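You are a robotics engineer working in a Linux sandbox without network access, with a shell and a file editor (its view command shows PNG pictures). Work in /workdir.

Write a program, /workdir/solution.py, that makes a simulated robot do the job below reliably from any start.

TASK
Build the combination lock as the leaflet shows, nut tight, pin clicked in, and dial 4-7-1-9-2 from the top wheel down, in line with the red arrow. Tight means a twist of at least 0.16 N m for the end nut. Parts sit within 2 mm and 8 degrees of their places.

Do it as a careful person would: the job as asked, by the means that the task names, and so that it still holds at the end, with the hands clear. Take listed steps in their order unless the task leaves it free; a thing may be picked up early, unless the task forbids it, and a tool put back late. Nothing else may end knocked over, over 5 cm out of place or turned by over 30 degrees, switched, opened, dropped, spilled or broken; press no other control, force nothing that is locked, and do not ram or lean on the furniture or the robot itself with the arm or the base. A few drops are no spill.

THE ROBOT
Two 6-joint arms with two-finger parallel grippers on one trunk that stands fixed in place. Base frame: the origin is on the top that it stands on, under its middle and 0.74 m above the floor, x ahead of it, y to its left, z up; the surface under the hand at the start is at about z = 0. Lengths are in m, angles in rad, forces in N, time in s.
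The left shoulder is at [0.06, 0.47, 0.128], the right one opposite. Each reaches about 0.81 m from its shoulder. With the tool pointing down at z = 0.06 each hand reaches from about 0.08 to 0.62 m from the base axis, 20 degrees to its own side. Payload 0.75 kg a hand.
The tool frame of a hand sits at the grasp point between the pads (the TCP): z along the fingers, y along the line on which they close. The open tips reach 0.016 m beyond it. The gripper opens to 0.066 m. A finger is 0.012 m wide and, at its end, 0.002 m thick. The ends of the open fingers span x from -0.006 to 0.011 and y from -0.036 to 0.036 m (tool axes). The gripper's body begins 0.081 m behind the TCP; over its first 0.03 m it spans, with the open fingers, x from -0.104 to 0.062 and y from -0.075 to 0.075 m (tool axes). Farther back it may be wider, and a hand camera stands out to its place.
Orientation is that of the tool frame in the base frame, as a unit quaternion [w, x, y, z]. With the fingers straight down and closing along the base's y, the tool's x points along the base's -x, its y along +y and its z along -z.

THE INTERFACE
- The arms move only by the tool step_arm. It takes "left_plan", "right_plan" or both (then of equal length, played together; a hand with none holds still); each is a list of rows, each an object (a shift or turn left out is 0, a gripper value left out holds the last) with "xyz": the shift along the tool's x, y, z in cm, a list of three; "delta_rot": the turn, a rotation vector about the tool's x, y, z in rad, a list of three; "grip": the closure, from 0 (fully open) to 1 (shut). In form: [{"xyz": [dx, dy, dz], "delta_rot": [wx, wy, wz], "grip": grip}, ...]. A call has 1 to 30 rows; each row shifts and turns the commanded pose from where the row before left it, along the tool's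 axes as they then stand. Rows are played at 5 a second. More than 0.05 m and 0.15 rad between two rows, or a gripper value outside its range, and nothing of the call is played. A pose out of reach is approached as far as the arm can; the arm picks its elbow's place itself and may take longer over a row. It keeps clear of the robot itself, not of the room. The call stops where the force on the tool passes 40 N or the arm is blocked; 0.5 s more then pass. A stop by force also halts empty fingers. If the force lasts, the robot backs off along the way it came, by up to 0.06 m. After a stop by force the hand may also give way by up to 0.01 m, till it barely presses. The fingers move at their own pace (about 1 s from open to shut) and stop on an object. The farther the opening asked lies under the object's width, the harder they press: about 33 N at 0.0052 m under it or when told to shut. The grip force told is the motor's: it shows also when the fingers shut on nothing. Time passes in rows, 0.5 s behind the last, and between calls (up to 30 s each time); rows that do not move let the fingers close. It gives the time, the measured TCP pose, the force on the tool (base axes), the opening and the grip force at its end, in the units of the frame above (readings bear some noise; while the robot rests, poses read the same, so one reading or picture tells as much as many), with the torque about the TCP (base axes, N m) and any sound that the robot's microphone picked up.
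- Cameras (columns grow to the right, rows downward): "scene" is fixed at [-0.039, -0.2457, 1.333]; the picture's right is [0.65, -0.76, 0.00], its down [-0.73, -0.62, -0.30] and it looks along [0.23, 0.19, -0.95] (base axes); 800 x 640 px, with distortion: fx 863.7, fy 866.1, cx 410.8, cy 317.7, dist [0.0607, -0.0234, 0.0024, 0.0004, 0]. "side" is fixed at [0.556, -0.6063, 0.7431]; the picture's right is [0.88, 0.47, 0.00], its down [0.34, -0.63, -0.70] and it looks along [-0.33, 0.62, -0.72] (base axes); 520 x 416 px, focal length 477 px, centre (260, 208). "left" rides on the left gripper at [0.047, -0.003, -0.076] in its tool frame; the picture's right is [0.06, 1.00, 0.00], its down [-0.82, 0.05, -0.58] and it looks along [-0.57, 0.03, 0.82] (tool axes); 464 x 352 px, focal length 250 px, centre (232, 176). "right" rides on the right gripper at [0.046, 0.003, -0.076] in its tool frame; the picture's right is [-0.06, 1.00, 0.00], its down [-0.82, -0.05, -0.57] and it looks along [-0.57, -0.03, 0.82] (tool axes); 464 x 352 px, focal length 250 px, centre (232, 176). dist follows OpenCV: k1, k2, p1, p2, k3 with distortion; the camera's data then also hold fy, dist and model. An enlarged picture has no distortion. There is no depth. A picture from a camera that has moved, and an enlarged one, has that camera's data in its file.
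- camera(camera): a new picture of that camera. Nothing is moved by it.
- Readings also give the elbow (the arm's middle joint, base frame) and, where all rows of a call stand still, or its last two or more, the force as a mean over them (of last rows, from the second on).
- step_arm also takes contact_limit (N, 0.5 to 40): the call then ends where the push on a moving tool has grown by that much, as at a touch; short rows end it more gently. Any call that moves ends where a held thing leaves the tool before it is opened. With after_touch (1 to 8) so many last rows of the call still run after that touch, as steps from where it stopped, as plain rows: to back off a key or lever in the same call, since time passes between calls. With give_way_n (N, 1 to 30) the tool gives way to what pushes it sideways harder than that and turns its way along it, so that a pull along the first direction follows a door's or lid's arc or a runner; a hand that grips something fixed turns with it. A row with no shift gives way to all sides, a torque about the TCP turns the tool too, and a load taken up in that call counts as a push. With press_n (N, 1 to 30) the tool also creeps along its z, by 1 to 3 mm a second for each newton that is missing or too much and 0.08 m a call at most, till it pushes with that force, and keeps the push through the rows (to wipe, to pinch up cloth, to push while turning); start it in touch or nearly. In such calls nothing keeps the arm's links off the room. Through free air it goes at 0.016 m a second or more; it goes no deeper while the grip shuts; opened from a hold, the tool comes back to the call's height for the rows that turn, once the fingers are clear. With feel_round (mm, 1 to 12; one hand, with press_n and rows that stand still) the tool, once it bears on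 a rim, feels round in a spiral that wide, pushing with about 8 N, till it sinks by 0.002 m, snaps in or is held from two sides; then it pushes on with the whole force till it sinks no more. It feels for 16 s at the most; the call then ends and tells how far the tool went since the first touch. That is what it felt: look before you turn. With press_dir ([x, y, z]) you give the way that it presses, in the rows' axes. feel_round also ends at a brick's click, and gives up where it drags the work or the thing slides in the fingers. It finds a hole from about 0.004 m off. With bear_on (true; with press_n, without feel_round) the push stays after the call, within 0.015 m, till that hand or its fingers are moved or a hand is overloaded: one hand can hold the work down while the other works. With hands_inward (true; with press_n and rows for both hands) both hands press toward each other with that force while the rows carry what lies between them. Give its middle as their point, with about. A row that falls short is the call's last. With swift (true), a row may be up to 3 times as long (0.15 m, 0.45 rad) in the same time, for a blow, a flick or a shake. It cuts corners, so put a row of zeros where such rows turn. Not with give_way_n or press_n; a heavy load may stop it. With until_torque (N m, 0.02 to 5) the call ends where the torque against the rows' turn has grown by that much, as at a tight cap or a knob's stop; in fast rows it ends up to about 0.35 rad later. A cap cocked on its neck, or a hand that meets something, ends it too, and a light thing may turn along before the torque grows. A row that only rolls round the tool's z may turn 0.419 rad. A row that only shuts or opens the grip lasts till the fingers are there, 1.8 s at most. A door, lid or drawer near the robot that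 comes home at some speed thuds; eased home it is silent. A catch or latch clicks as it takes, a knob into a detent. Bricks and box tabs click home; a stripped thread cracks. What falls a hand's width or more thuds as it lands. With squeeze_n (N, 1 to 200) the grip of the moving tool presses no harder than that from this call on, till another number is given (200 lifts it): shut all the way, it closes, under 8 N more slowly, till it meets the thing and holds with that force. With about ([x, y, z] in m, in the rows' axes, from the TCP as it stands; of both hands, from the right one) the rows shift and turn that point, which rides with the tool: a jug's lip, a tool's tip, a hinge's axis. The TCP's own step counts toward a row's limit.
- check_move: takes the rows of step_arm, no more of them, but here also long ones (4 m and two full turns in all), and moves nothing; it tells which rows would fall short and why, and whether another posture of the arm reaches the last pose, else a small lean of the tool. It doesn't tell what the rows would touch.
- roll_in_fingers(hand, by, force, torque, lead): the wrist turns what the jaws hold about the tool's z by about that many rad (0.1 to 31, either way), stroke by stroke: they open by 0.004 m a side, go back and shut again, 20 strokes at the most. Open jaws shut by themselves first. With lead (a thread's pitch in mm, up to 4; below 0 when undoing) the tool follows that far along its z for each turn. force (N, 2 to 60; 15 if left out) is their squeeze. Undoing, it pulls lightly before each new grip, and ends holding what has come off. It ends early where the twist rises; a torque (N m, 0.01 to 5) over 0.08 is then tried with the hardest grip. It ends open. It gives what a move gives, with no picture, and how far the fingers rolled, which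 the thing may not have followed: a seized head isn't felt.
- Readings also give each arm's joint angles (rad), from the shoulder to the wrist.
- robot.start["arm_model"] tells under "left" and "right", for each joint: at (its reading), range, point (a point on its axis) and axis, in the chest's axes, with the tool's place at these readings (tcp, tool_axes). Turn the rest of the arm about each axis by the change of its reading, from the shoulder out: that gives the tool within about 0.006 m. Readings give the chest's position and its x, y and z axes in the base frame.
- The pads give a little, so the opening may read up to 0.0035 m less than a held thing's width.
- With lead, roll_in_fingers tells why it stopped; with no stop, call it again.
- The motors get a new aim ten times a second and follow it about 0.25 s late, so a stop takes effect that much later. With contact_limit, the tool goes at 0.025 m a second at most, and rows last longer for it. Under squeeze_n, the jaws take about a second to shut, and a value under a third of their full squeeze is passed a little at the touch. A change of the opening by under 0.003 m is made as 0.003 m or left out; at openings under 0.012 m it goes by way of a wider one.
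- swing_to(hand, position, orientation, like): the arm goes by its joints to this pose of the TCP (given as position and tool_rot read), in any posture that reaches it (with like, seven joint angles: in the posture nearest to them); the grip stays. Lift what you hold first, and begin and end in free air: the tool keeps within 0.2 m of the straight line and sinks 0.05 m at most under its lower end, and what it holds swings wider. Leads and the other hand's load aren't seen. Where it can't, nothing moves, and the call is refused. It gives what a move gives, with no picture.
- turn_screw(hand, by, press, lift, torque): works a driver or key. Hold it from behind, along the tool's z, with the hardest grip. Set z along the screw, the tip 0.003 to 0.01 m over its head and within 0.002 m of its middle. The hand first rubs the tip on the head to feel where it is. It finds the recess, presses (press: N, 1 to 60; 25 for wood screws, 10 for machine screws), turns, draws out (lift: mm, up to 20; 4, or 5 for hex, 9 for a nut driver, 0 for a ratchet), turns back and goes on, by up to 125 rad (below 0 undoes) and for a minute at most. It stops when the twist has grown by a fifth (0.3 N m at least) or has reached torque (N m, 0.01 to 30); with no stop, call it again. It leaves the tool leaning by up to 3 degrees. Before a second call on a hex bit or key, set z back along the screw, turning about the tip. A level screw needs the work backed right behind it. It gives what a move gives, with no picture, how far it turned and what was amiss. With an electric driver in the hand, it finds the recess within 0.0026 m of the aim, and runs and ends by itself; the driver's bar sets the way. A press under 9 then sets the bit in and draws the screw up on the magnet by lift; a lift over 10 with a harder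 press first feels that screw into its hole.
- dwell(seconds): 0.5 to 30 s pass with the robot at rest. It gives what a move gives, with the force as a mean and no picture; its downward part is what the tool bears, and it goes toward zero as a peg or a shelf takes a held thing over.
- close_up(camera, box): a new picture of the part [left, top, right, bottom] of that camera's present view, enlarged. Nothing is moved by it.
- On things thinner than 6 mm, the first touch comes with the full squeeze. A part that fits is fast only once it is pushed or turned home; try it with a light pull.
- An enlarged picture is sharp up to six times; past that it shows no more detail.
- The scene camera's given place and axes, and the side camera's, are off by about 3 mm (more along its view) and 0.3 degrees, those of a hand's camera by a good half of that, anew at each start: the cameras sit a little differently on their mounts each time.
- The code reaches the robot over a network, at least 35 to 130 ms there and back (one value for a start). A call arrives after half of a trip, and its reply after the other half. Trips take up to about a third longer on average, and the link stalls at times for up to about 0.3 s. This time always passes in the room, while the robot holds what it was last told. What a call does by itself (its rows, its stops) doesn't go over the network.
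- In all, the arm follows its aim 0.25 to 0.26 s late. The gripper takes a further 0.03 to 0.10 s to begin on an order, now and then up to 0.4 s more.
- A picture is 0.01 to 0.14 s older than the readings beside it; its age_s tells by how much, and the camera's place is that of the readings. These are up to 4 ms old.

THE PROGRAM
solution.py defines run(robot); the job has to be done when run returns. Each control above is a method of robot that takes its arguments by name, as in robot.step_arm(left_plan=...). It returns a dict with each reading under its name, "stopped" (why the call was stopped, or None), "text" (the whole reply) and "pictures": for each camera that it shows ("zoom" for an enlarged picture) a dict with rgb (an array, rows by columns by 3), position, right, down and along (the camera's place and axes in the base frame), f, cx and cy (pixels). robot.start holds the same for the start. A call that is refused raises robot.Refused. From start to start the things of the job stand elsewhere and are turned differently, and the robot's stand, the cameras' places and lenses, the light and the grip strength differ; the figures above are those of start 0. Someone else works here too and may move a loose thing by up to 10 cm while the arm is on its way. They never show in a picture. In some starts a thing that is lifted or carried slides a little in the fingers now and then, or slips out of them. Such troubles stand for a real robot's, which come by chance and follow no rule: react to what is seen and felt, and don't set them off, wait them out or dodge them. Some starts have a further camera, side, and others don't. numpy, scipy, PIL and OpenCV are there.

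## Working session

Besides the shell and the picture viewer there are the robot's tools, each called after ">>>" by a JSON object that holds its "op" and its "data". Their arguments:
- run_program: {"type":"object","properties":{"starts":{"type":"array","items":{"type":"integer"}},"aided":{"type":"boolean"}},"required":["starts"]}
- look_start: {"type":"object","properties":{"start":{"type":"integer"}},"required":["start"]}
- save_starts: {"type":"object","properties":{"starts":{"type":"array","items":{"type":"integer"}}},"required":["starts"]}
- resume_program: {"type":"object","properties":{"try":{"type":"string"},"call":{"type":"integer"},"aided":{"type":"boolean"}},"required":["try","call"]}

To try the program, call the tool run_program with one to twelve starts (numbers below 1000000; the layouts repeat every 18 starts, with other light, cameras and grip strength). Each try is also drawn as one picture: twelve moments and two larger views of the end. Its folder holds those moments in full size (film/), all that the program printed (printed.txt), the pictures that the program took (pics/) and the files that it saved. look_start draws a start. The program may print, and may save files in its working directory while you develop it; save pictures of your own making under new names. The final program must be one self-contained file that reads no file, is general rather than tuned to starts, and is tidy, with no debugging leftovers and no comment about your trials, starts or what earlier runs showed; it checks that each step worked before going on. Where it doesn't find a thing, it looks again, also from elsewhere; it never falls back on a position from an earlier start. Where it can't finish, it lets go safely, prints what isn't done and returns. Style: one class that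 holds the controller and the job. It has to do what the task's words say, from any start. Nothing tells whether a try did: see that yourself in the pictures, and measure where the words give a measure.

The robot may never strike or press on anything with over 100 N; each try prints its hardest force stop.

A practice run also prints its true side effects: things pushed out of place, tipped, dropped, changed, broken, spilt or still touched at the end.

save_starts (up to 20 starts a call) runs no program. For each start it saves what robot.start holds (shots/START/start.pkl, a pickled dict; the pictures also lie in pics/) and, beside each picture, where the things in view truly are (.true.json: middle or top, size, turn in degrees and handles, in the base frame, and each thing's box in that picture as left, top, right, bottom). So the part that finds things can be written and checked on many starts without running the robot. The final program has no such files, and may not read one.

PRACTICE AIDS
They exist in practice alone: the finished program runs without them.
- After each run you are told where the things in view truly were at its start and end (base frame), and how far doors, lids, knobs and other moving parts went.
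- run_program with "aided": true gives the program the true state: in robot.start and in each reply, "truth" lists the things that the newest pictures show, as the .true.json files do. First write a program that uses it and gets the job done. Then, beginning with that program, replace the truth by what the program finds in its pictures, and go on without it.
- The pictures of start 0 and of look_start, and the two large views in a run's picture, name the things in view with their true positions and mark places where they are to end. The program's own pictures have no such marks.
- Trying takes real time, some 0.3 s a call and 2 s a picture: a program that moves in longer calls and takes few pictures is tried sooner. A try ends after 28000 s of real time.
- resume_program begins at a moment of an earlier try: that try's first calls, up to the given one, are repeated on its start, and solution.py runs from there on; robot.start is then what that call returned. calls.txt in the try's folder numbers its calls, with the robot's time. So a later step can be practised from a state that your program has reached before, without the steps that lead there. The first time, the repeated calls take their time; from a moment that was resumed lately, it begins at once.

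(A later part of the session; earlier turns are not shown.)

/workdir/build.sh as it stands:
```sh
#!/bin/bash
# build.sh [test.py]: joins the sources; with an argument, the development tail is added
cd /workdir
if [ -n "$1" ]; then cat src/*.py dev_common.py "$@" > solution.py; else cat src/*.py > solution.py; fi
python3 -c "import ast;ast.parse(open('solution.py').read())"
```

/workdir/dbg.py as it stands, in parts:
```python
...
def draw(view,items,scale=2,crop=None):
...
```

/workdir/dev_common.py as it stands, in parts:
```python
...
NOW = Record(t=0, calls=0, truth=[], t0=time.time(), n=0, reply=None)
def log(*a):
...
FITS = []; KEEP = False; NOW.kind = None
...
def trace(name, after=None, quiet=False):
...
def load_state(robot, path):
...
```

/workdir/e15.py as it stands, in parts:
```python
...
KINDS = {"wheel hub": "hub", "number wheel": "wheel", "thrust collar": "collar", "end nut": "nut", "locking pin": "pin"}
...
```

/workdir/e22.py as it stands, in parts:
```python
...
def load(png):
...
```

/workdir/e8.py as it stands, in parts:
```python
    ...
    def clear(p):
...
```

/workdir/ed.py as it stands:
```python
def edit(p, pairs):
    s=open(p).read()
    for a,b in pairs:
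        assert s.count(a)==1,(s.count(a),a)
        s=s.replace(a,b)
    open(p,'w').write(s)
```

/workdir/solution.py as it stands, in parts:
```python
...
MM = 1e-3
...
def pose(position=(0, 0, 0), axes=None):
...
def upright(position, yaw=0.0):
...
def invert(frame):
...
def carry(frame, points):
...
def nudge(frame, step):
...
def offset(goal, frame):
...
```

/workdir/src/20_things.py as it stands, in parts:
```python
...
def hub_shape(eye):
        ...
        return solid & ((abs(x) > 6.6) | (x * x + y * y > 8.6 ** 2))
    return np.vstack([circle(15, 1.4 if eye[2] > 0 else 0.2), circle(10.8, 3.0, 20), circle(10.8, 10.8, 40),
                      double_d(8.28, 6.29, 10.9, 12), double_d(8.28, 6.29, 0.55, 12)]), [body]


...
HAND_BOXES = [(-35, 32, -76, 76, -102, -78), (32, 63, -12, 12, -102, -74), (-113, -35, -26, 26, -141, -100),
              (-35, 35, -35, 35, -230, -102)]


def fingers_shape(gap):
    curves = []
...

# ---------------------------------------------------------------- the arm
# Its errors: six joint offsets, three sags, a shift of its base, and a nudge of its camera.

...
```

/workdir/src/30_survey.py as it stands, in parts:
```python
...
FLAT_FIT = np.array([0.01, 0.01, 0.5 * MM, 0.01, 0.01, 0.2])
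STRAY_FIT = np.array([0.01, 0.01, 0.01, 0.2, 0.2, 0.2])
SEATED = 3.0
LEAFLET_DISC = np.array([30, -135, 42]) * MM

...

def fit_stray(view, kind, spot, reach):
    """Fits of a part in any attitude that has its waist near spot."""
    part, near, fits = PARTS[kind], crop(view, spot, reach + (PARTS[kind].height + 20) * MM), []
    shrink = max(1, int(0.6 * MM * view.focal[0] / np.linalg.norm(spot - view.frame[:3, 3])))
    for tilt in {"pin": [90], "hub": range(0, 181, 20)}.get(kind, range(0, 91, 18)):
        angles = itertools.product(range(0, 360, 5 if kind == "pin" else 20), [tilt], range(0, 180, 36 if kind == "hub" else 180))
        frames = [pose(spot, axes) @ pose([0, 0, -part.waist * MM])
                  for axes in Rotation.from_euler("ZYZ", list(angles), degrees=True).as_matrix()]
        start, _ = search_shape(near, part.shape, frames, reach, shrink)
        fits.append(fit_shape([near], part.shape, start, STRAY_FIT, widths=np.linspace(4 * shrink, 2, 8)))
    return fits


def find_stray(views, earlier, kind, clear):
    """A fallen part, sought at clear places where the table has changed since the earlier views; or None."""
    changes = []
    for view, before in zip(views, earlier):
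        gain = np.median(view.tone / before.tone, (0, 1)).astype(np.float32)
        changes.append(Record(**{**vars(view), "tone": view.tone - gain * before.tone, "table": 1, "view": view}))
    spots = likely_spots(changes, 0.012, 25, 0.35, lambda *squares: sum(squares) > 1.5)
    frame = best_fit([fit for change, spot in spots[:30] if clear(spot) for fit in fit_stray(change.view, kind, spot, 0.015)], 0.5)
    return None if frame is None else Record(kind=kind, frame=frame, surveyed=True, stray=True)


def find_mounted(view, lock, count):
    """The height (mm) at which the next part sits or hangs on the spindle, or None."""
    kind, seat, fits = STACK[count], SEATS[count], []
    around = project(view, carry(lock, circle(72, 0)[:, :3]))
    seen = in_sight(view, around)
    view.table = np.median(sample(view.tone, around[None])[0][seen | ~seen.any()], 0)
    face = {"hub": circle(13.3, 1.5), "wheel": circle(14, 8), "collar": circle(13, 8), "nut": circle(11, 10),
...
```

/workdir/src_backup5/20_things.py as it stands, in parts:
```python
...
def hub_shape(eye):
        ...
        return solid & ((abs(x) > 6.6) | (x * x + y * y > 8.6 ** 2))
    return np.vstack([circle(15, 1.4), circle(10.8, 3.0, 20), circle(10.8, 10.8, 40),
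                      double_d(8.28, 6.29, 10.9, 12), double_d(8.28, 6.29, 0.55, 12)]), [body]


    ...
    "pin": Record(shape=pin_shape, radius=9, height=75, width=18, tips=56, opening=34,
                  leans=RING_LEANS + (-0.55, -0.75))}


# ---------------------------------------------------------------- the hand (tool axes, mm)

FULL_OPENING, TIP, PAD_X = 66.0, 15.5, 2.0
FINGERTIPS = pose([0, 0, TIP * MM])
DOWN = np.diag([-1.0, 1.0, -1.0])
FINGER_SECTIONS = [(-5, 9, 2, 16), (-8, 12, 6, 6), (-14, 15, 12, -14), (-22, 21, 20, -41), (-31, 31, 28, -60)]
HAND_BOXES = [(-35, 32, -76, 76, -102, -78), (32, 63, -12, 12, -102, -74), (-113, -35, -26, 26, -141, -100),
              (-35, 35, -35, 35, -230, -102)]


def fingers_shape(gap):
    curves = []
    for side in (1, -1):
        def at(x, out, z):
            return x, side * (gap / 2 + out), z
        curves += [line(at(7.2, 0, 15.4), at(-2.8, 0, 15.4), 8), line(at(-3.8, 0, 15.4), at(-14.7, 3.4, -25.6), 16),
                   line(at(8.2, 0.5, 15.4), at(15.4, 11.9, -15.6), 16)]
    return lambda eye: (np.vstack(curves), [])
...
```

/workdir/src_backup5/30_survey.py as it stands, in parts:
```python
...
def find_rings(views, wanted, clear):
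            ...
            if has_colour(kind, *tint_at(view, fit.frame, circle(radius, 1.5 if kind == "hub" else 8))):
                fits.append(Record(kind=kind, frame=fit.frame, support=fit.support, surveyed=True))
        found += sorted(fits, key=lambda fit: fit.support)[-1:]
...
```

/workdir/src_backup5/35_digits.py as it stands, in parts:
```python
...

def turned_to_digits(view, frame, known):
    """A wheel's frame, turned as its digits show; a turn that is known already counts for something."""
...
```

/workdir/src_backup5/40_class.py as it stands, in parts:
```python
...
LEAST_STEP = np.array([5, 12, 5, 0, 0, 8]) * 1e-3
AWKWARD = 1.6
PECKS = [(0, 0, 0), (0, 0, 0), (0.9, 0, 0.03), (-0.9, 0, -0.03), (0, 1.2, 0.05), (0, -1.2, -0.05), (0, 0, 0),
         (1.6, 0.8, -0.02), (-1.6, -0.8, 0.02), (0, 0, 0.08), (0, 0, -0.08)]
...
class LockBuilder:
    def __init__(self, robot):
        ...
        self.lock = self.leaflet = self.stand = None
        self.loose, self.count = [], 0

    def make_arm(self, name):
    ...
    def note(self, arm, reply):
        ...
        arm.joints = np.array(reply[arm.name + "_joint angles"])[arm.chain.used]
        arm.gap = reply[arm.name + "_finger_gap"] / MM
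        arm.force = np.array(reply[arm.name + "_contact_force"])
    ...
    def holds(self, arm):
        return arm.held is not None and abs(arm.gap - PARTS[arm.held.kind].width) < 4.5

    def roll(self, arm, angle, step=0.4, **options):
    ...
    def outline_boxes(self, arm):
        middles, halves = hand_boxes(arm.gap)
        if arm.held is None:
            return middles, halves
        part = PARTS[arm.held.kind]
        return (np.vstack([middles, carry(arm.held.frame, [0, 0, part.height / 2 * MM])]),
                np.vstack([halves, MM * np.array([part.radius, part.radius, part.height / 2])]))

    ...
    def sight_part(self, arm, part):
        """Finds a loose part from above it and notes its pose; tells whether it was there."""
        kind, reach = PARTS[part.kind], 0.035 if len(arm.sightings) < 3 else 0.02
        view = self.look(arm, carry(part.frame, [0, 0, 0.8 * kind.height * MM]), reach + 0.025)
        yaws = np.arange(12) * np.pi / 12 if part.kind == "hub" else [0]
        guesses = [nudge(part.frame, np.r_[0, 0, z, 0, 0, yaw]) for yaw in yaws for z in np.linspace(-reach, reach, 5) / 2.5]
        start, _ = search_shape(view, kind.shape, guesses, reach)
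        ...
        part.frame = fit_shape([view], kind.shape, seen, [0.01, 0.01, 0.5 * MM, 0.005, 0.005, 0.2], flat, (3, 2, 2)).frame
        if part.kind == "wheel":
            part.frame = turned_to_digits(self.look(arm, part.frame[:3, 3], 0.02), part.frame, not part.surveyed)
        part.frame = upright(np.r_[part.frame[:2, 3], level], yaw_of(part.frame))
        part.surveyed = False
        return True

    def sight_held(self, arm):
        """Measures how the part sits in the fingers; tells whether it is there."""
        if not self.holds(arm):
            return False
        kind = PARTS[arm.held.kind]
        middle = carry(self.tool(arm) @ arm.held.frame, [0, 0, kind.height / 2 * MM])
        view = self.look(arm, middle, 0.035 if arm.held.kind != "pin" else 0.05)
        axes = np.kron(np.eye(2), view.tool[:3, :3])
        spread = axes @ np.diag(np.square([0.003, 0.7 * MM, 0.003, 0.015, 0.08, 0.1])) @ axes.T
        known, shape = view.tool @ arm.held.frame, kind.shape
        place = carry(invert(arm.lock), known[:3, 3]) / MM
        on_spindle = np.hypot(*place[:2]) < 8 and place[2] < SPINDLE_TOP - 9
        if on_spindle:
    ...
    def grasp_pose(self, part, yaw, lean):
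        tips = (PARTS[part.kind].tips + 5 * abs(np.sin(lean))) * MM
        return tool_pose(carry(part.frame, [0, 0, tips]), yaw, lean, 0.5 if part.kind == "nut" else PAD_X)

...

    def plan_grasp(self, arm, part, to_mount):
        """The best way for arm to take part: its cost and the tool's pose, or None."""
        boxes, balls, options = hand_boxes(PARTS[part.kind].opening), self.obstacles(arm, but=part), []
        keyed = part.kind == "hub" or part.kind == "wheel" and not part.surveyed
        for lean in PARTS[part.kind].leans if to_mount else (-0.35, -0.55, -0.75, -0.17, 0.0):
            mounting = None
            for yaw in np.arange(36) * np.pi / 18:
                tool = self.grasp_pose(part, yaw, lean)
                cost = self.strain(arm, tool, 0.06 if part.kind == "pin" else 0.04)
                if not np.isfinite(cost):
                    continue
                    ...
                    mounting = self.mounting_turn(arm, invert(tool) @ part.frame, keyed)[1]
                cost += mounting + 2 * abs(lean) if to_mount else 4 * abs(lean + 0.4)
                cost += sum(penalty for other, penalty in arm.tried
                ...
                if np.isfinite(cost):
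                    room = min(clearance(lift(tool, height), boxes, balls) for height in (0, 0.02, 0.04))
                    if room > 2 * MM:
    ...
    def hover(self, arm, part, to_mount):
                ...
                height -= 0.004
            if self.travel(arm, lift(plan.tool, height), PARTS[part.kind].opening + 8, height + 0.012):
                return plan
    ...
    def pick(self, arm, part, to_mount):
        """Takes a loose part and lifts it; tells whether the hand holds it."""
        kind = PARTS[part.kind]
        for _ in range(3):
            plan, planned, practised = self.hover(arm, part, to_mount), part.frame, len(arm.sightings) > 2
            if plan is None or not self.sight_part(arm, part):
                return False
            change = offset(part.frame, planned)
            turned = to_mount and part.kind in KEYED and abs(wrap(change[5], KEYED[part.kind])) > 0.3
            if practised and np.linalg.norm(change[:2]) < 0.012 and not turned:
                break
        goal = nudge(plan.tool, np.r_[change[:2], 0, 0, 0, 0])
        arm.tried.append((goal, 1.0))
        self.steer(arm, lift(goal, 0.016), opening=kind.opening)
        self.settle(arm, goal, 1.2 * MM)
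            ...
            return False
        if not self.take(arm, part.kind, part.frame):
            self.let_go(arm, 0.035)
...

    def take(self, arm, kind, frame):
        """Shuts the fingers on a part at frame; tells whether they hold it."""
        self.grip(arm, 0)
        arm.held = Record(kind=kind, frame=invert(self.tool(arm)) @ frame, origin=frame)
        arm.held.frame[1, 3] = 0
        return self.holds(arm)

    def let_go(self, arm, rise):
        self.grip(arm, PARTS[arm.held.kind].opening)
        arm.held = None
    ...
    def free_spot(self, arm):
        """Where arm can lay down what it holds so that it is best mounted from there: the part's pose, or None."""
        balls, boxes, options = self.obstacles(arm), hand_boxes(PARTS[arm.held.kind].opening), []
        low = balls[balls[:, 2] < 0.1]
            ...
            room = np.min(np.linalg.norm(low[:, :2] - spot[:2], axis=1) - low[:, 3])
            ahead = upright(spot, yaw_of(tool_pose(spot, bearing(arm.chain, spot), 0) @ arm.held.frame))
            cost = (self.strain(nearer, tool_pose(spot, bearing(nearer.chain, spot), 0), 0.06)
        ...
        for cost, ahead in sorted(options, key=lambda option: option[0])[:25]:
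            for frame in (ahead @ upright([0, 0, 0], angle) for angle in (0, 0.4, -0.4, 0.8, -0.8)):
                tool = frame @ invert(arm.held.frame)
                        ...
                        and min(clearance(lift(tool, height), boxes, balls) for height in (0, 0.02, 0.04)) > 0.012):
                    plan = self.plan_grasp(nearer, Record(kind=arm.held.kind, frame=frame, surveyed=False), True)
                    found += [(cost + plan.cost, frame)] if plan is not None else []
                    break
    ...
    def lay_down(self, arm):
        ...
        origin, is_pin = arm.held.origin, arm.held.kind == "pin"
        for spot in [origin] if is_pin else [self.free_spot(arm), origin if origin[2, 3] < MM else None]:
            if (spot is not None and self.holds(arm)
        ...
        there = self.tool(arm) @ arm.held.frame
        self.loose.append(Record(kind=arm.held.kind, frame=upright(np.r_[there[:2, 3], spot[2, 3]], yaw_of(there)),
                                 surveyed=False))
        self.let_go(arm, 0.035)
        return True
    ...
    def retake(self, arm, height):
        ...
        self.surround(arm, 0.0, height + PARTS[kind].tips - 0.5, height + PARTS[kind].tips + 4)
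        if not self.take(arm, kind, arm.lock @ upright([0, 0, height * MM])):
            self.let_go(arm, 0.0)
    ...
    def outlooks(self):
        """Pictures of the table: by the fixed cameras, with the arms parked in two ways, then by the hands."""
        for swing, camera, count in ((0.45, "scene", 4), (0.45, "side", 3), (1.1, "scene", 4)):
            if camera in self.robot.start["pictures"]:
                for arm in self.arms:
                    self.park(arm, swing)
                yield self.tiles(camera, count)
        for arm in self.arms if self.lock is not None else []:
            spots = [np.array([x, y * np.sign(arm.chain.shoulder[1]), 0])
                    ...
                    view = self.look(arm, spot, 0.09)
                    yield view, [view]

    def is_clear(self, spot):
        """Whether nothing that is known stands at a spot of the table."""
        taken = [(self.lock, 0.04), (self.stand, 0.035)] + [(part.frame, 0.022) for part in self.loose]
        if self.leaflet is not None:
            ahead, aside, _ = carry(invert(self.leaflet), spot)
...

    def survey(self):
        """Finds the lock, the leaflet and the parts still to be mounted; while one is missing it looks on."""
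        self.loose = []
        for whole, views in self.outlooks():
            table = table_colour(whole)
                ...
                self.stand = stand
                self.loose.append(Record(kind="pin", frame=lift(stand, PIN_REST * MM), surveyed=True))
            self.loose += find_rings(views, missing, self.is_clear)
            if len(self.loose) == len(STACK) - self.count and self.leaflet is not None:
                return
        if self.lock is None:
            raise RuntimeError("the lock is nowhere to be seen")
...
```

```bash
cd /workdir && grep -n "load_state" *.py | grep -v solution | head; for r in 200 202 204 205 206; do echo == $r; ls runs/032_start$r/*.pkl | xargs -n1 basename | grep state | tr '\n' ' '; echo; grep -E "ODD .+" runs/032_start$r/log.txt | cut -c1-220 | awk '!s[$4 $5 $6 $7 $8 $15 $16 $17]++'; grep PIN runs/032_start$r/log.txt | cut -c1-400; done; python3 - <<'E'
import numpy as np, glob
L=np.vstack([np.load(f) for f in glob.glob('runs/0[23][068]_*/leads.npy')])
print(L.shape, np.percentile(L[:,4],[0,0.01,0.1,1,50,99,100]), np.percentile(L[:,3],[0,1,99,100]))
import pickle
s=pickle.load(open(glob.glob('shots/*/start.pkl')[0],'rb')); print(s['arm_model']['left']['range'])
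E
cat e20.py e15.py | head -120
```

```text
dev_common.py:101:def load_state(robot, path):
t5.py:18:    job = load_state(robot, "/workdir/runs/016_start3/state_11_c539.pkl")
t6.py:11:    job = load_state(robot, "/workdir/runs/018_start3/state_12_c664.pkl")
x3.py:6:    job = load_state(robot, glob.glob("/workdir/runs/026_start%d/state_12_*.pkl" % START)[0]); job.count = 13
== 200
state_00_c121.pkl state_01_c168.pkl state_02_c207.pkl state_03_c246.pkl state_04_c320.pkl state_05_c418.pkl state_06_c495.pkl state_07_c587.pkl state_08_c625.pkl state_09_c728.pkl state_10_c796.pkl state_11_c907.pkl state_12_c926.pkl 
 996.8 c945  PIN [{'name': 'locking pin', 'centre': [0.217, -0.178, 0.009], 'size': [0.018, 0.018, 0.075], 'yaw': 87.0, 'tilt': 90, 'foot_top_z': [-0.003, 0.021]}, {'name': 'pin stand', 'centre': [0.228, -0.237, 0.017], 'size': [0.06, 0.056, 0.034], 'yaw': -97.0, 'tilt': 0, 'foot_top_z': [0.0, 0.034]}]
== 202
state_00_c81.pkl state_01_c126.pkl state_02_c237.pkl state_03_c415.pkl state_04_c546.pkl state_05_c586.pkl 
== 204
state_00_c150.pkl state_01_c219.pkl state_02_c306.pkl state_03_c437.pkl state_04_c527.pkl 
 346.9 c394   ODD number wheel [0.369, -0.03, 0.048] tilt 0 z [0.044, 0.053]; wheel hub [0.369, -0.03, 0.059] tilt 0 z [0.053, 0.064]; number wheel [0.351, -0.141, 0.017] tilt 90 z [-0.007, 0.041]; wheel hub [0.37, -0.03
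 437.4 c489   ODD number wheel [0.369, -0.03, 0.059] tilt 0 z [0.055, 0.063]; number wheel [0.369, -0.03, 0.048] tilt 0 z [0.044, 0.052]; wheel hub [0.369, -0.03, 0.058] tilt 0 z [0.053, 0.064]; number wheel [0.351, -0.1
 499.1 c562   ODD wheel hub [0.37, -0.03, 0.069] tilt 0 z [0.064, 0.075]; number wheel [0.37, -0.03, 0.048] tilt 0 z [0.044, 0.052]; wheel hub [0.37, -0.03, 0.058] tilt 0 z [0.053, 0.064]; number wheel [0.349, -0.141, 0.
== 205
state_00_c118.pkl state_01_c160.pkl state_02_c275.pkl state_03_c339.pkl state_04_c511.pkl state_05_c635.pkl state_06_c670.pkl state_07_c711.pkl 
 174.3 c230   ODD wheel hub [0.236, 0.154, 0.007] tilt 174 z [-0.001, 0.014];
 712.4 c863   ODD wheel hub [0.238, 0.137, 0.006] tilt 180 z [0.0, 0.011];
== 206
state_00_c122.pkl state_01_c172.pkl state_02_c264.pkl state_03_c304.pkl state_04_c379.pkl state_05_c419.pkl state_06_c486.pkl state_07_c582.pkl 
 182.3 c223   ODD wheel hub [0.226, -0.107, 0.01] tilt 146 z [-0.004, 0.024];
(20600, 18) [0.002     0.0217188 0.265     0.48198   1.297     1.662     1.817    ] [-0.562   -0.35802  0.36102  0.799  ]
[[-3.05433, 3.05433], [-1.81514, 1.22173], [0.0, 0.0], [0.03491, 3.10669], [-3.05433, 3.05433], [-1.8326, 2.19911], [-3.05433, 3.05433]]
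from e15 import *
import time,sys
def one(n):
    rng=np.random.default_rng(n); job=make(n); out=[]
    if job.lock is None or job.leaflet is None: return f'{n} incomplete'
    def drive(arm,path,opening=None,**k):
        arm.joints=path[-1]; arm.read=arm.aim=forward(arm.chain,arm.joints)[0]; arm.parked=None
        if opening is not None: arm.gap=opening
        return True
    job.drive=drive
    job.play=lambda arm,frames,opening=None,**k: drive(arm,[arm.joints],opening)
    for a in job.arms: a.knows_lock=True; a.sightings=[0]*5
    true={id(p):rng.uniform(-np.pi,np.pi) for p in job.loose}
    def sight_part(arm,part):
        if part.surveyed and part.kind=='wheel': part.frame=upright(part.frame[:3,3],true[id(part)])
        part.surveyed=False; return True
    job.sight_part=sight_part; job.sight_held=lambda arm:True
    def take(arm,kind,frame):
        arm.gap=PARTS[kind].width; arm.held=Record(kind=kind,frame=invert(job.tool(arm))@frame,origin=frame); return True
    job.take=take; job.pass_rim=lambda *a:True
    ld=job.lay_down
    def lay(arm): out.append('(relay)'); return ld(arm)
    job.lay_down=lay
    try:
        for a in job.arms: job.park(a)
        while job.count<13:
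            kind=STACK[job.count]
            for a in job.arms: a.tried=[]
            if not any(p.kind==kind for p in job.loose): out.append('missing '+kind); job.count+=1; continue
            arm=job.fetch(kind)
            if arm is None: out.append('FETCHFAIL '+kind); break
            cost=job.mounting_turn(arm,arm.held.frame)[1]
            if job.enter(arm,7) is None: out.append('ENTERFAIL '+kind); break
            if kind=='wheel': out.append('%s%.1f'%(arm.name[0],cost))
            job.let_go(arm,0.03); 
            if kind=='wheel' and not job.visit_lock(arm,-0.2,-0.4,0.035,0.145): out.append('VISITFAIL')
            job.count+=1
        for a in job.arms: job.park(a)
    except RuntimeError as e: out.append('ERR %s at %d'%(e,job.count))
    return '%d %s'%(n,' '.join(out))
if __name__=='__main__':
    with mp.Pool(2) as p:
        for s in p.imap(one,range(18)): print(s,flush=True)
import glob,pickle,json,multiprocessing as mp
exec(''.join(open(f).read() for f in sorted(glob.glob('/workdir/src/*.py'))))
KINDS = {"wheel hub": "hub", "number wheel": "wheel", "thrust collar": "collar", "end nut": "nut", "locking pin": "pin"}
def things(n):
    T={}
    for f in glob.glob(f'shots/{n}/pics/*.true.json'):
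        d=json.load(open(f))
        for t in (d if isinstance(d,list) else d.get('things',d)): T[t['name'],tuple(t['centre'])]=t
    return list(T.values())
def make(n):
    job=LockBuilder(Record(start=pickle.load(open(f'shots/{n}/start.pkl','rb'))))
    job.allowed=lambda *a:True
    for t in things(n):
        c,yaw=np.array(t['centre']),np.radians(t['yaw']+90)
        if t['name']=='combination lock body': job.lock=upright([c[0]+.0017,c[1],0],yaw)
        elif t['name']=='pin stand': job.stand=upright([c[0],c[1],0],yaw)
        elif 'leaflet' in t['name']: job.leaflet=upright([c[0],c[1],0],yaw)@pose([-.0965,0,0])
        elif t['name'] in KINDS: job.loose.append(Record(kind=KINDS[t['name']],frame=upright([c[0],c[1],t['foot_top_z'][0]],yaw),surveyed=True))
    for a in job.arms: a.lock=job.lock
    return job
def one(n):
    job=make(n)
    if job.lock is None: return f'{n} no lock'
    s=f'{n:2d} lock {job.lock[:2,3].round(2)} '
    job.loose=[p for p in job.loose if p.kind in('nut','pin')];job.count=11
    f=lambda p:'None' if p is None else '%s %.2f lean %.2f'%(p.arm.name[0],p.cost,np.arccos(-p.tool[2,2]))
    s+='nut '+f(job.best_grasp('nut',True))+' / '+f(job.best_grasp('nut',False));job.count=12
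    s+=' pin '+f(job.best_grasp('pin',True))+str([p.frame[:2,3].round(2) for p in job.loose if p.kind=='pin']);job.count=13
    arm=min(job.arms,key=lambda a:stretch(a.chain,job.straddle_pose(a,128)))
    s+=' %s stretch %.3f room %s'%(arm.name[0],stretch(arm.chain,job.straddle_pose(arm,128)),np.round(job.roll_room(arm,46),1))
    s+=' q6 %s'%[None if q is None else round(q[5],2) for q in [posture(arm.chain,job.straddle_pose(arm,108,t)) for t in (-2.5,0,2.5)]]
    return s
if __name__=='__main__':
    with mp.Pool(2) as p: print('\n'.join(p.map(one,range(18))).replace('np.float64','').replace('array',''))
```

```bash
cd /workdir && python3 - <<'E'
import numpy as np, glob
for f in sorted(glob.glob('runs/0[23][068]_*/leads.npy')):
    L=np.load(f); m=L[:,4]<0.25
    if m.any(): print(f, m.sum(), np.flatnonzero(m)[[0,-1]], len(L), L[m][:,3:5].round(2).tolist()[:12])
E
sed -n 1,30p x3.py
```

```text
runs/026_start105/leads.npy 8 [275 282] 620 [[-0.15, 0.15], [-0.15, 0.11], [-0.17, 0.07], [-0.18, 0.03], [-0.23, 0.02], [-0.26, 0.0], [-0.28, 0.0], [-0.0, 0.17]]
runs/028_start123/leads.npy 7 [253 259] 530 [[-0.0, 0.23], [-0.01, 0.18], [0.0, 0.18], [-0.01, 0.18], [-0.02, 0.14], [-0.01, 0.12], [-0.03, 0.13]]
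runs/030_start128/leads.npy 5 [278 282] 510 [[-0.02, 0.21], [-0.06, 0.16], [-0.07, 0.15], [-0.11, 0.13], [-0.1, 0.13]]
import glob
def nut_yaw(job, arm):
    job.look(arm, carry(arm.lock, [0, 0, 0.09]), 0.09)
    return " ".join("%s %s" % (t["name"][-4:], t["yaw"]) for t in NOW.truth if t["name"] in ("end nut", "combination lock body", "thrust collar"))
def run(robot):
    job = load_state(robot, glob.glob("/workdir/runs/026_start%d/state_12_*.pkl" % START)[0]); job.count = 13
    reply = job.robot.dwell(seconds=0.5)
    for arm in job.arms:
        job.note(arm, reply); arm.aim = arm.read; arm.sag = np.zeros(6); arm.held = None; arm.parked = 0.45
    arm = job.arm_for_lock()
    job.visit_lock(arm, -0.2, -0.4, 0.035, 0.145)
    job.sight_lock(arm, job.look(arm, carry(arm.lock, [0, 0, 0.07]), 0.06))
    job.straddle(arm)
    job.surround(arm, -0.4, *NUT_TIPS, PAD_X)
    idle = []
    for _ in range(7):
        job.roll(arm, 0.02); idle.append(arm.torque)
    print("idle", np.round(idle, 2), nut_yaw(job, arm))
    print("grip", job.grip_nut(arm), nut_yaw(job, arm)); t0 = job.twist(arm)
    for _ in range(14):
        job.roll(arm, 0.015); print("cw hand %.1f net %.2f" % (np.degrees(job.twist(arm) - t0), arm.torque - np.mean(idle[2:])), nut_yaw(job, arm))
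    job.grip(arm, 42); idle = []
    for _ in range(7):
        job.roll(arm, -0.02); idle.append(arm.torque)
    print("idle", np.round(idle, 2), nut_yaw(job, arm))
    job.grip_nut(arm); t0 = job.twist(arm)
    for _ in range(20):
        job.roll(arm, -0.015); print("ccw hand %.1f net %.2f" % (np.degrees(job.twist(arm) - t0), arm.torque - np.mean(idle[2:])), nut_yaw(job, arm))
```

```bash
cd /workdir && cp src_backup5/20_things.py src/20_things.py && cp src_backup5/30_survey.py src/30_survey.py && cat > p1.py <<'E'
from ed import edit
edit('src/20_things.py', [
("circle(15, 1.4), circle(10.8, 3.0, 20)", "circle(15, 1.4 if eye[2] > 0 else 0.2), circle(10.8, 3.0, 20)"),
('''                  leans=RING_LEANS + (-0.55, -0.75))}
''', '''                  leans=RING_LEANS + (-0.55, -0.75))}


def make_part(kind, frame, surveyed=True, stray=False):
    """A surveyed part has been seen from afar only; a stray one has fallen and lies in any attitude."""
    return Record(kind=kind, frame=frame, surveyed=surveyed, stray=stray)


def waist(kind, frame):
    """The middle of a part where it is widest."""
    return carry(frame, [0, 0, {"hub": 1, "pin": 60}.get(kind, PARTS[kind].height / 2) * MM])


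def underside(kind, frame):
    return frame[2, 3] + (min(frame[2, 2], 0) * PARTS[kind].height - np.hypot(*frame[:2, 2]) * PARTS[kind].radius) * MM


def opening_for(part):
    return 2 * PARTS[part.kind].radius + 12 if part.stray else PARTS[part.kind].opening
'''),
('''# ---------------------------------------------------------------- the arm
''', '''def righting(hold):
    """The lean that stands a part held so most nearly upright, and the tilt that it leaves."""
    needed = np.arctan2(hold[0, 2], -hold[2, 2])
    lean = np.clip(needed, STRAY_LEANS[0], STRAY_LEANS[-1])
    return lean, needed - lean


def laid(held, spot, yaw):
    """A held part's pose when set down at spot: upright, or on its side where one turn does not right it."""
    lean, tilt = righting(held.frame)
    if abs(tilt) > TOPPLING:
        lean += np.sign(tilt) * min(abs(tilt) - SIDE_TILT.get(held.kind, 0), 0)
    frame = tool_pose(spot, yaw, lean) @ held.frame
    return nudge(frame, np.r_[spot[:2] - frame[:2, 3], -underside(held.kind, frame), 0, 0, 0])


# ---------------------------------------------------------------- the arm
'''),
('''              (-35, 35, -35, 35, -230, -102)]
''', '''              (-35, 35, -35, 35, -230, -102)]
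STRAY_LEANS = np.linspace(-0.9, 0.7, 9)  # as far as the hand can lean over the table
TOPPLING, SIDE_TILT = 1.1, {"hub": 1.98}
'''),
])
edit('src/30_survey.py', [
("SEATED = 3.0\n", "STRAY_FIT = np.array([0.01, 0.01, 0.01, 0.2, 0.2, 0.2])\nSEATED = 3.0\n"),
("fits.append(Record(kind=kind, frame=fit.frame, support=fit.support, surveyed=True))",
 "fits.append(Record(support=fit.support, **vars(make_part(kind, fit.frame))))"),
('''def find_mounted(''', '''def fit_stray(view, kind, spot, reach):
    """Fits of a part in any attitude that has its waist near spot."""
    part, near, fits = PARTS[kind], crop(view, spot, reach + (PARTS[kind].height + 20) * MM), []
    shrink = max(1, int(0.6 * MM * view.focal[0] / np.linalg.norm(spot - view.frame[:3, 3])))

    def shape(eye):
        curves, solids = part.shape(eye)
        return np.vstack([curves, flanks(eye, part.width / 2, 1.5, part.height - 1, 12 * (kind != "pin"))]), solids
    for tilt in {"pin": [90], "hub": range(0, 181, 20)}.get(kind, range(0, 91, 18)):
        angles = itertools.product(range(0, 360, 5 if kind == "pin" else 20), [tilt],
                                   range(0, 180, 36) if kind == "hub" else [0])
        frames = [pose(spot - waist(kind, pose(axes=axes)), axes)
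                  for axes in Rotation.from_euler("ZYZ", list(angles), degrees=True).as_matrix()]
        start, _ = search_shape(near, shape, frames, reach, shrink)
        fits.append(fit_shape([near], shape, start, STRAY_FIT, widths=np.linspace(4 * shrink, 2, 8)))
    return fits


def find_stray(views, earlier, kind, clear):
    """A fallen part's pose, sought at clear places where the table has changed since the earlier views; or None."""
    changes = []
    for view, before in zip(views, earlier):
        gain = np.median(view.tone / before.tone, (0, 1)).astype(np.float32)
        changes.append(Record(**{**vars(view), "tone": view.tone - gain * before.tone, "table": 1, "view": view}))
    spots = likely_spots(changes, 0.012, 25, 0.35, lambda *squares: sum(squares) > 1.5)
    return best_fit([fit for change, spot in spots[:30] if clear(spot)
                     for fit in fit_stray(change.view, kind, spot, 0.015)], 0.5)


def find_mounted('''),
])
edit('src/35_digits.py', [
('''def turned_to_digits(''', '''def side_up(view, frame, margin):
    """A wheel's frame, turned over if its digits fit better so by margin."""
    over = frame @ pose([0, 0, PARTS["wheel"].height * MM], DOWN)
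    return over if wheel_scores(view, over).max() > wheel_scores(view, frame).max() + margin else frame


def turned_to_digits('''),
])
edit('src/40_class.py', [
("        self.loose, self.count = [], 0\n", "        self.loose, self.count, self.first_views = [], 0, {}\n"),
('''        return arm.held is not None and abs(arm.gap - PARTS[arm.held.kind].width) < 4.5
''', '''        if arm.held is None:
            return False
        part = PARTS[arm.held.kind]
        return part.width - 4.5 < arm.gap < (2 * part.radius if arm.held.stray else part.width) + 4.5
'''),
('''        kind, reach = PARTS[part.kind], 0.035 if len(arm.sightings) < 3 else 0.02
''', '''        kind, reach = PARTS[part.kind], 0.035 if len(arm.sightings) < 3 else 0.02
        if part.stray:
            return self.sight_stray(arm, part, reach)
'''),
('''        if part.kind == "wheel":
            part.frame = turned_to_digits(self.look(arm, part.frame[:3, 3], 0.02), part.frame, not part.surveyed)
        part.frame = upright(np.r_[part.frame[:2, 3], level], yaw_of(part.frame))
        part.surveyed = False
        return True
''', '''        if part.kind == "wheel":
            view = self.look(arm, part.frame[:3, 3], 0.02)
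            part.frame = turned_to_digits(view, side_up(view, part.frame, 0.08), not part.surveyed)
        part.surveyed, part.stray = False, part.frame[2, 2] < 0
        if not part.stray:
            part.frame = upright(np.r_[part.frame[:2, 3], level], yaw_of(part.frame))
        return True

    def sight_stray(self, arm, part, reach):
        spot = waist(part.kind, part.frame)
        view = self.look(arm, spot, reach + (0.04 if part.kind == "pin" else 0.025))
        frame = best_fit(fit_stray(view, part.kind, spot, reach), 0.45)
        if frame is not None:
            part.frame, part.surveyed = frame, False
            if part.kind == "wheel":
                part.frame = turned_to_digits(view, side_up(view, frame, 0), False)
        return frame is not None
'''),
('''        tips = (PARTS[part.kind].tips + 5 * abs(np.sin(lean))) * MM
        return tool_pose(''', '''        corner = 5 * abs(np.sin(lean))
        if part.stray:
            middle = waist(part.kind, part.frame)
            depth = middle[2] - max(underside(part.kind, part.frame), 0) - (1.2 + corner) * MM
            return tool_pose(middle, yaw, lean) @ pose([0, 0, min(depth / np.cos(lean), 5 * MM)])
        tips = (PARTS[part.kind].tips + corner) * MM
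        return tool_pose('''),
('''        boxes, balls, options = hand_boxes(PARTS[part.kind].opening), self.obstacles(arm, but=part), []
        keyed = part.kind == "hub" or part.kind == "wheel" and not part.surveyed
        for lean in PARTS[part.kind].leans if to_mount else (-0.35, -0.55, -0.75, -0.17, 0.0):
''', '''        boxes, balls, options = hand_boxes(opening_for(part)), self.obstacles(arm, but=part), []
        keyed = part.kind == "hub" or part.kind == "wheel" and not part.surveyed
        heights = (0.008 * part.stray, 0.02, 0.04)
        for lean in STRAY_LEANS if part.stray else PARTS[part.kind].leans if to_mount else RELAY_LEANS:
'''),
('''                cost = self.strain(arm, tool, 0.06 if part.kind == "pin" else 0.04)
''', '''                cost = (self.strain(arm, tool, 0.06 if part.kind == "pin" else 0.04)
                        + self.lean_cost(part, invert(tool) @ part.frame, lean, to_mount))
'''),
("cost += mounting + 2 * abs(lean) if to_mount else 4 * abs(lean + 0.4)", "cost += mounting if to_mount else 0"),
("room = min(clearance(lift(tool, height), boxes, balls) for height in (0, 0.02, 0.04))", "room = min(clearance(lift(tool, height), boxes, balls) for height in heights)"),
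('''    def plan_grasp(self''', '''    def lean_cost(self, part, hold, lean, to_mount):
        """What speaks against a lean. A stray part is taken across its axis, so that leaning the other way rights it."""
        if not part.stray:
            return 2 * abs(lean) if to_mount else 4 * abs(lean + 0.4)
        release, tilt = righting(hold)
        if abs(hold[1, 2]) > 0.1 or to_mount and (part.kind != "pin" or abs(tilt) > 0.1):
            return np.inf
        return 4 * abs(tilt) + lean ** 2 + release ** 2

    def plan_grasp(self'''),
("AWKWARD = 1.6\n", "AWKWARD, RELAY_LEANS = 1.6, (-0.35, -0.55, -0.75, -0.17, 0.0)\n"),
("lift(plan.tool, height), PARTS[part.kind].opening + 8,", "lift(plan.tool, height), opening_for(part) + 8,"),
('''        kind = PARTS[part.kind]
        for _ in range(3):
            plan, planned''', '''        for _ in range(3):
            plan, planned'''),
('''            change = offset(part.frame, planned)
            turned = to_mount and part.kind in KEYED and abs(wrap(change[5], KEYED[part.kind])) > 0.3
            if practised and np.linalg.norm(change[:2]) < 0.012 and not turned:
                break
        goal = nudge(plan.tool, np.r_[change[:2], 0, 0, 0, 0])
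''', '''            shift, twist = waist(part.kind, part.frame) - waist(part.kind, planned), offset(part.frame, planned)[5]
            turned = (to_mount and part.kind in KEYED and abs(wrap(twist, KEYED[part.kind])) > 0.3
                      or part.frame[:3, 2] @ planned[:3, 2] < 0.99)
            if practised and np.linalg.norm(shift) < 0.012 and not turned:
                break
        goal = nudge(plan.tool, np.r_[shift, 0, 0, 0])
'''),
("opening=kind.opening)", "opening=opening_for(part))"),
("if not self.take(arm, part.kind, part.frame):", "if not self.take(arm, part):"),
('''    def take(self, arm, kind, frame):
        """Shuts the fingers on a part at frame; tells whether they hold it."""
        self.grip(arm, 0)
        arm.held = Record(kind=kind, frame=invert(self.tool(arm)) @ frame, origin=frame)
        arm.held.frame[1, 3] = 0
''', '''    def take(self, arm, part):
        """Shuts the fingers on a part; tells whether they hold it."""
        self.grip(arm, 0)
        arm.held = Record(kind=part.kind, stray=part.stray, frame=invert(self.tool(arm)) @ part.frame, origin=part.frame)
        arm.held.frame[1, 3] -= waist(part.kind, arm.held.frame)[1]
'''),
("self.grip(arm, PARTS[arm.held.kind].opening)", "self.grip(arm, opening_for(arm.held))"),
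("hand_boxes(PARTS[arm.held.kind].opening)", "hand_boxes(opening_for(arm.held))"),
("ahead = upright(spot, yaw_of(tool_pose(spot, bearing(arm.chain, spot), 0) @ arm.held.frame))", "ahead = laid(arm.held, spot, bearing(arm.chain, spot))"),
("for frame in (ahead @ upright([0, 0, 0], angle) for angle", "for frame in (nudge(ahead, np.r_[0, 0, 0, 0, 0, angle]) for angle"),
('''                    plan = self.plan_grasp(nearer, Record(kind=arm.held.kind, frame=frame, surveyed=False), True)
''', '''                    plan = self.plan_grasp(nearer, make_part(arm.held.kind, frame, False, arm.held.stray), not arm.held.stray)
'''),
("origin if origin[2, 3] < MM else None", "origin if origin[2, 3] < 0.03 else None"),
('''        self.loose.append(Record(kind=arm.held.kind, frame=upright(np.r_[there[:2, 3], spot[2, 3]], yaw_of(there)),
                                 surveyed=False))
''', '''        if not arm.held.stray:
            self.loose.append(make_part(arm.held.kind, upright(np.r_[there[:2, 3], spot[2, 3]], yaw_of(there)), False))
'''),
("if not self.take(arm, kind, arm.lock @ upright([0, 0, height * MM])):", "if not self.take(arm, make_part(kind, arm.lock @ upright([0, 0, height * MM]))):"),
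('''        """Pictures of the table: by the fixed cameras, with the arms parked in two ways, then by the hands."""
''', '''        """Pictures of the table: by the fixed cameras, with the arms parked in two ways, then by the hands.

        Each is a whole view, closer views, and those closer views as they were at first, if there are any."""
'''),
('''                yield self.tiles(camera, count)
''', '''                whole, views = self.tiles(camera, count)
                earlier = self.first_views.setdefault((swing, camera), views)
                yield whole, views, None if earlier is views else earlier
'''),
("yield view, [view]", "yield view, [view], None"),
('''    def is_clear(self, spot):
        """Whether nothing that is known stands at a spot of the table."""
        taken = [(self.lock, 0.04), (self.stand, 0.035)] + [(part.frame, 0.022) for part in self.loose]
''', '''    def is_clear(self, spot, margin=0.012):
        """Whether nothing that is known stands at a spot of the table."""
        taken = [(self.lock, 0.028 + margin), (self.stand, 0.023 + margin)] + [(part.frame, 0.022) for part in self.loose]
'''),
('''    def survey(self):''', '''    def seek_stray(self, views, earlier):
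        """Looks for a fallen part of the next kind if one is missing."""
        kind = STACK[self.count]
        if sum(part.kind == kind for part in self.loose) < STACK[self.count:].count(kind):
            frame = find_stray(views, earlier, kind, lambda spot: self.is_clear(spot, 0))
            self.loose += [] if frame is None else [make_part(kind, frame, stray=True)]

    def survey(self):'''),
("for whole, views in self.outlooks():", "for whole, views, earlier in self.outlooks():"),
('self.loose.append(Record(kind="pin", frame=lift(stand, PIN_REST * MM), surveyed=True))', 'self.loose.append(make_part("pin", lift(stand, PIN_REST * MM)))'),
('''            self.loose += find_rings(views, missing, self.is_clear)
''', '''            self.loose += find_rings(views, missing, self.is_clear)
            if earlier is not None:
                self.seek_stray(views, earlier)
'''),
])
E
python3 p1.py && ./build.sh && cp final_v5.py solution.py && python3 - <<'E'
import pickle,glob,numpy as np
s=pickle.load(open('/workdir/shots/0/start.pkl','rb')); print(np.round(s['arm_model']['left']['point'],3)); print([k for k in s])
E
ls runs/032_start204/survey*.jpg | head -3
```

```text
[[ 0.06   0.47  -0.048]
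 [ 0.06   0.47   0.   ]
 [ 0.06   0.47   0.   ]
 [ 0.162  0.336  0.255]
 [ 0.281  0.179  0.292]
 [ 0.34   0.101  0.311]
 [ 0.339  0.103  0.206]]
['stopped', 'text', 'time', 'left_position', 'left_tool_rot', 'left_contact_force', 'left_wrist_torque', 'left_finger_gap', 'left_grasp_force', 'left_joint angles', 'left_elbow', 'right_position', 'right_tool_rot', 'right_contact_force', 'right_wrist_torque', 'right_finger_gap', 'right_grasp_force', 'right_joint angles', 'right_elbow', 'chest position', 'chest axes', 'pictures', 'arm_model']
runs/032_start204/survey_c025.jpg
runs/032_start204/survey_c393.jpg
runs/032_start204/survey_c488.jpg
```

```bash
cd /workdir && python3 - <<'E'
from ed import edit
edit('src/40_class.py', [
('''            frame = find_stray(views''', '''            for view, arm in itertools.product(views, self.arms):
                joints = [arm.read[:3, 3], carry(arm.read, arm.chain.wrist), arm.elbow, arm.chain.shoulder]
                hide(view, [joint + side * axis for joint in joints for axis in np.eye(3) for side in (-0.12, 0.12)])
            frame = find_stray(views'''),
('''        arm.gap = reply''', '''        arm.elbow = np.array(reply[arm.name + "_elbow"])
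        arm.gap = reply'''),
])
edit('e15.py',[("Record(kind=KINDS[t['name']],frame=upright([c[0],c[1],t['foot_top_z'][0]],yaw),surveyed=True)","make_part(KINDS[t['name']],upright([c[0],c[1],t['foot_top_z'][0]],yaw))")])
edit('e20.py',[("def take(arm,kind,frame):\n","def take(arm,part):\n        kind,frame=part.kind,part.frame\n"),("Record(kind=kind,frame=invert","Record(kind=kind,stray=part.stray,frame=invert")])
E
cat > x6.py <<'E'
# development only: resumes with a fallen part on the table and rights it
import glob, json
def load_png(png):
    d = json.load(open(png[:-4] + ".json")); d["rgb"] = cv2.imread(png)[..., ::-1].copy(); return make_view(d)
def first_tiles(run):
    fs = sorted(glob.glob("/workdir/runs/%s/pics/*.png" % run), key=lambda f: int(os.path.basename(f).split("_")[0]))
    i = [i for i, f in enumerate(fs) if f.endswith("_scene.png") and not os.path.basename(f).startswith("000") and all("zoom" in g for g in fs[i + 1:i + 17])][0]
    return [load_png(f) for f in fs[i + 1:i + 17]]
def odd(job):
    things = job.robot.camera(camera="scene").get("truth", [])
    s = " ".join("%s %s tilt %s;" % (t["name"], t["centre"], t["tilt"]) for t in things if t["name"] in KINDS
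                 and np.linalg.norm(np.array(t["centre"][:2]) - job.lock[:2, 3]) > 0.014 and (t["tilt"] > 5 or t["foot_top_z"][0] > 0.007))
    log("ODD", s); print(NOW.calls, "ODD", s)
def _stray(job, r, arm, part, reach):
    v = FITS[-1][0]; NOW.n += 1
    cv2.imwrite("d%03d_c%03d_stray.jpg" % (NOW.n, NOW.calls), draw(v, [(PARTS[part.kind].shape, part.frame)]))
    return "d%03d waist %s axis %s tilt %.0f sup %s" % (NOW.n, waist(part.kind, part.frame) * 1e3, part.frame[:3, 2], np.degrees(np.arccos(part.frame[2, 2])), np.array([f[2].support for f in FITS]))
trace("sight_stray", _stray, True)
def resume(robot, run, state, step=1):
    job = load_state(robot, glob.glob("/workdir/runs/%s/state_%02d_*.pkl" % (run, state))[0]); job.count += step
    if not hasattr(job, "first_views"): job.first_views = {(0.45, "scene"): first_tiles(run)}
    reply = job.robot.dwell(seconds=0.5)
    for arm in job.arms: job.note(arm, reply)
    for p in job.loose: p.stray = getattr(p, "stray", False)
    return job
def run(robot):
    job = resume(robot, *CASE)
    try:
        for _ in range(6):
            job.survey(); odd(job)
            strays = [p for p in job.loose if p.stray]
            if not strays: break
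            if STACK[job.count] == "pin":
                job.add_part(); print("pin done"); job.count += 1; break
            plans = [p for p in (job.plan_grasp(a, strays[0], False) for a in job.arms) if p is not None]
            log("STRAY", waist(strays[0].kind, strays[0].frame), strays[0].frame[:3, 2], [(p.arm.name, p.cost) for p in plans])
            plan = min(plans, key=lambda p: p.cost)
            job.make_room(plan.arm)
            print("pass", job.pick(plan.arm, plan.part, False) and job.lay_down(plan.arm))
            job.empty_hands()
        job.withdraw()
    except Exception: log(traceback.format_exc()); print(traceback.format_exc()[-600:])
E
echo 'CASE=("032_start204",4)' > case.py; ./build.sh t9.py x6.py case.py; time python3 e20.py
```

```text
0 r0.0 r0.0 r0.0 l0.0 l0.0 (relay)
1 l0.0 l0.0 l0.0 l0.1 (relay) l0.0
2 l0.0 r0.0 r0.0 r0.1 (relay) l0.0
3 r0.1 r0.0 (relay) r0.0 (relay) r0.0 (relay) r0.1 (relay)
4 r0.1 r0.0 r0.0 r0.1 r0.4 (relay)
5 r0.1 r0.0 r0.1 r0.1 r0.0
6 r0.1 r0.0 r0.1 r0.0 r0.5 (relay)
7 l0.0 r0.0 r0.0 (relay) l0.0 r0.0
8 r0.0 r0.0 r0.0 r0.1 r0.3 (relay)
9 r0.0 l0.0 r0.0 r0.0 l0.1
10 (relay) l0.1 r0.0 r0.0 r0.0 r0.3 (relay)
11 l0.2 r0.1 r0.0 r0.1 r0.1
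12 r0.1 r0.0 r0.1 r0.0 (relay) r0.0 (relay)
13 r0.0 r0.0 r0.0 r0.0 r0.9
14 r0.0 r0.0 r0.0 r0.1 l0.0 (relay)
15 r0.0 r0.0 r0.0 r0.0 (relay) l0.0
16 r0.0 r0.0 r0.0 r0.0 r0.0 (relay)
17 l0.1 l0.3 (relay) l0.1 (relay) l0.0 (relay) l0.0
real	0m54.417s
user	1m41.990s
sys	0m0.144s
```

>>> {"op": "resume_program", "data": {"try": "032_start204", "call": 527, "aided": true}}

```text
start 204: the program ran to its end; ended at 561 s after 75 calls; force stops 0; side effects: none; picture: runs/034_start204/film.png
truly, at the start (base frame, m): wheel hub middle [0.342, 0.343, 0.006], turned 60.0 degrees; number wheel middle [0.259, -0.097, 0.004], turned 92.0 degrees; wheel hub middle [0.452, 0.135, 0.006], turned -133.0 degrees; number wheel middle [0.168, -0.268, 0.004], turned 53.0 degrees; wheel hub middle [0.294, 0.221, 0.006], turned 22.0 degrees; number wheel middle [0.44, -0.121, 0.004], turned -126.0 degrees; wheel hub middle [0.383, 0.076, 0.006], turned -44.0 degrees; number wheel middle [0.217, -0.402, 0.004], turned 55.0 degrees; wheel hub middle [0.522, 0.241, 0.006], turned 116.0 degrees; number wheel middle [0.503, -0.163, 0.004], turned -125.0 degrees; thrust collar middle [0.47, -0.028, 0.004], turned -93.0 degrees; end nut middle [0.237, 0.111, 0.005], turned -47.0 degrees; locking pin middle [0.491, -0.257, 0.044], turned -62.0 degrees; combination lock body middle [0.368, -0.03, 0.063], turned -90.0 degrees; pin stand middle [0.491, -0.257, 0.017], turned -62.0 degrees; combination lock leaflet middle [0.646, -0.046, 0.133], turned -90.0 degrees
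truly, at the end (base frame, m): wheel hub middle [0.342, 0.343, 0.006], turned 60.0 degrees; number wheel middle [0.37, -0.031, 0.059], turned -49.0 degrees; wheel hub middle [0.37, -0.03, 0.069], turned -92.0 degrees; number wheel middle [0.37, -0.03, 0.048], turned -153.0 degrees; wheel hub middle [0.294, 0.221, 0.006], turned 22.0 degrees; number wheel middle [0.44, -0.121, 0.004], turned -126.0 degrees; wheel hub middle [0.37, -0.03, 0.058], turned -91.0 degrees; number wheel middle [0.351, -0.141, 0.017], turned 3.0 degrees; wheel hub middle [0.37, -0.03, 0.047], turned 89.0 degrees; number wheel middle [0.503, -0.163, 0.004], turned -125.0 degrees; thrust collar middle [0.47, -0.028, 0.004], turned -93.0 degrees; end nut middle [0.237, 0.111, 0.005], turned -47.0 degrees; locking pin middle [0.491, -0.257, 0.044], turned -62.0 degrees
600 ODD number wheel [0.351, -0.141, 0.017] tilt 90;
```

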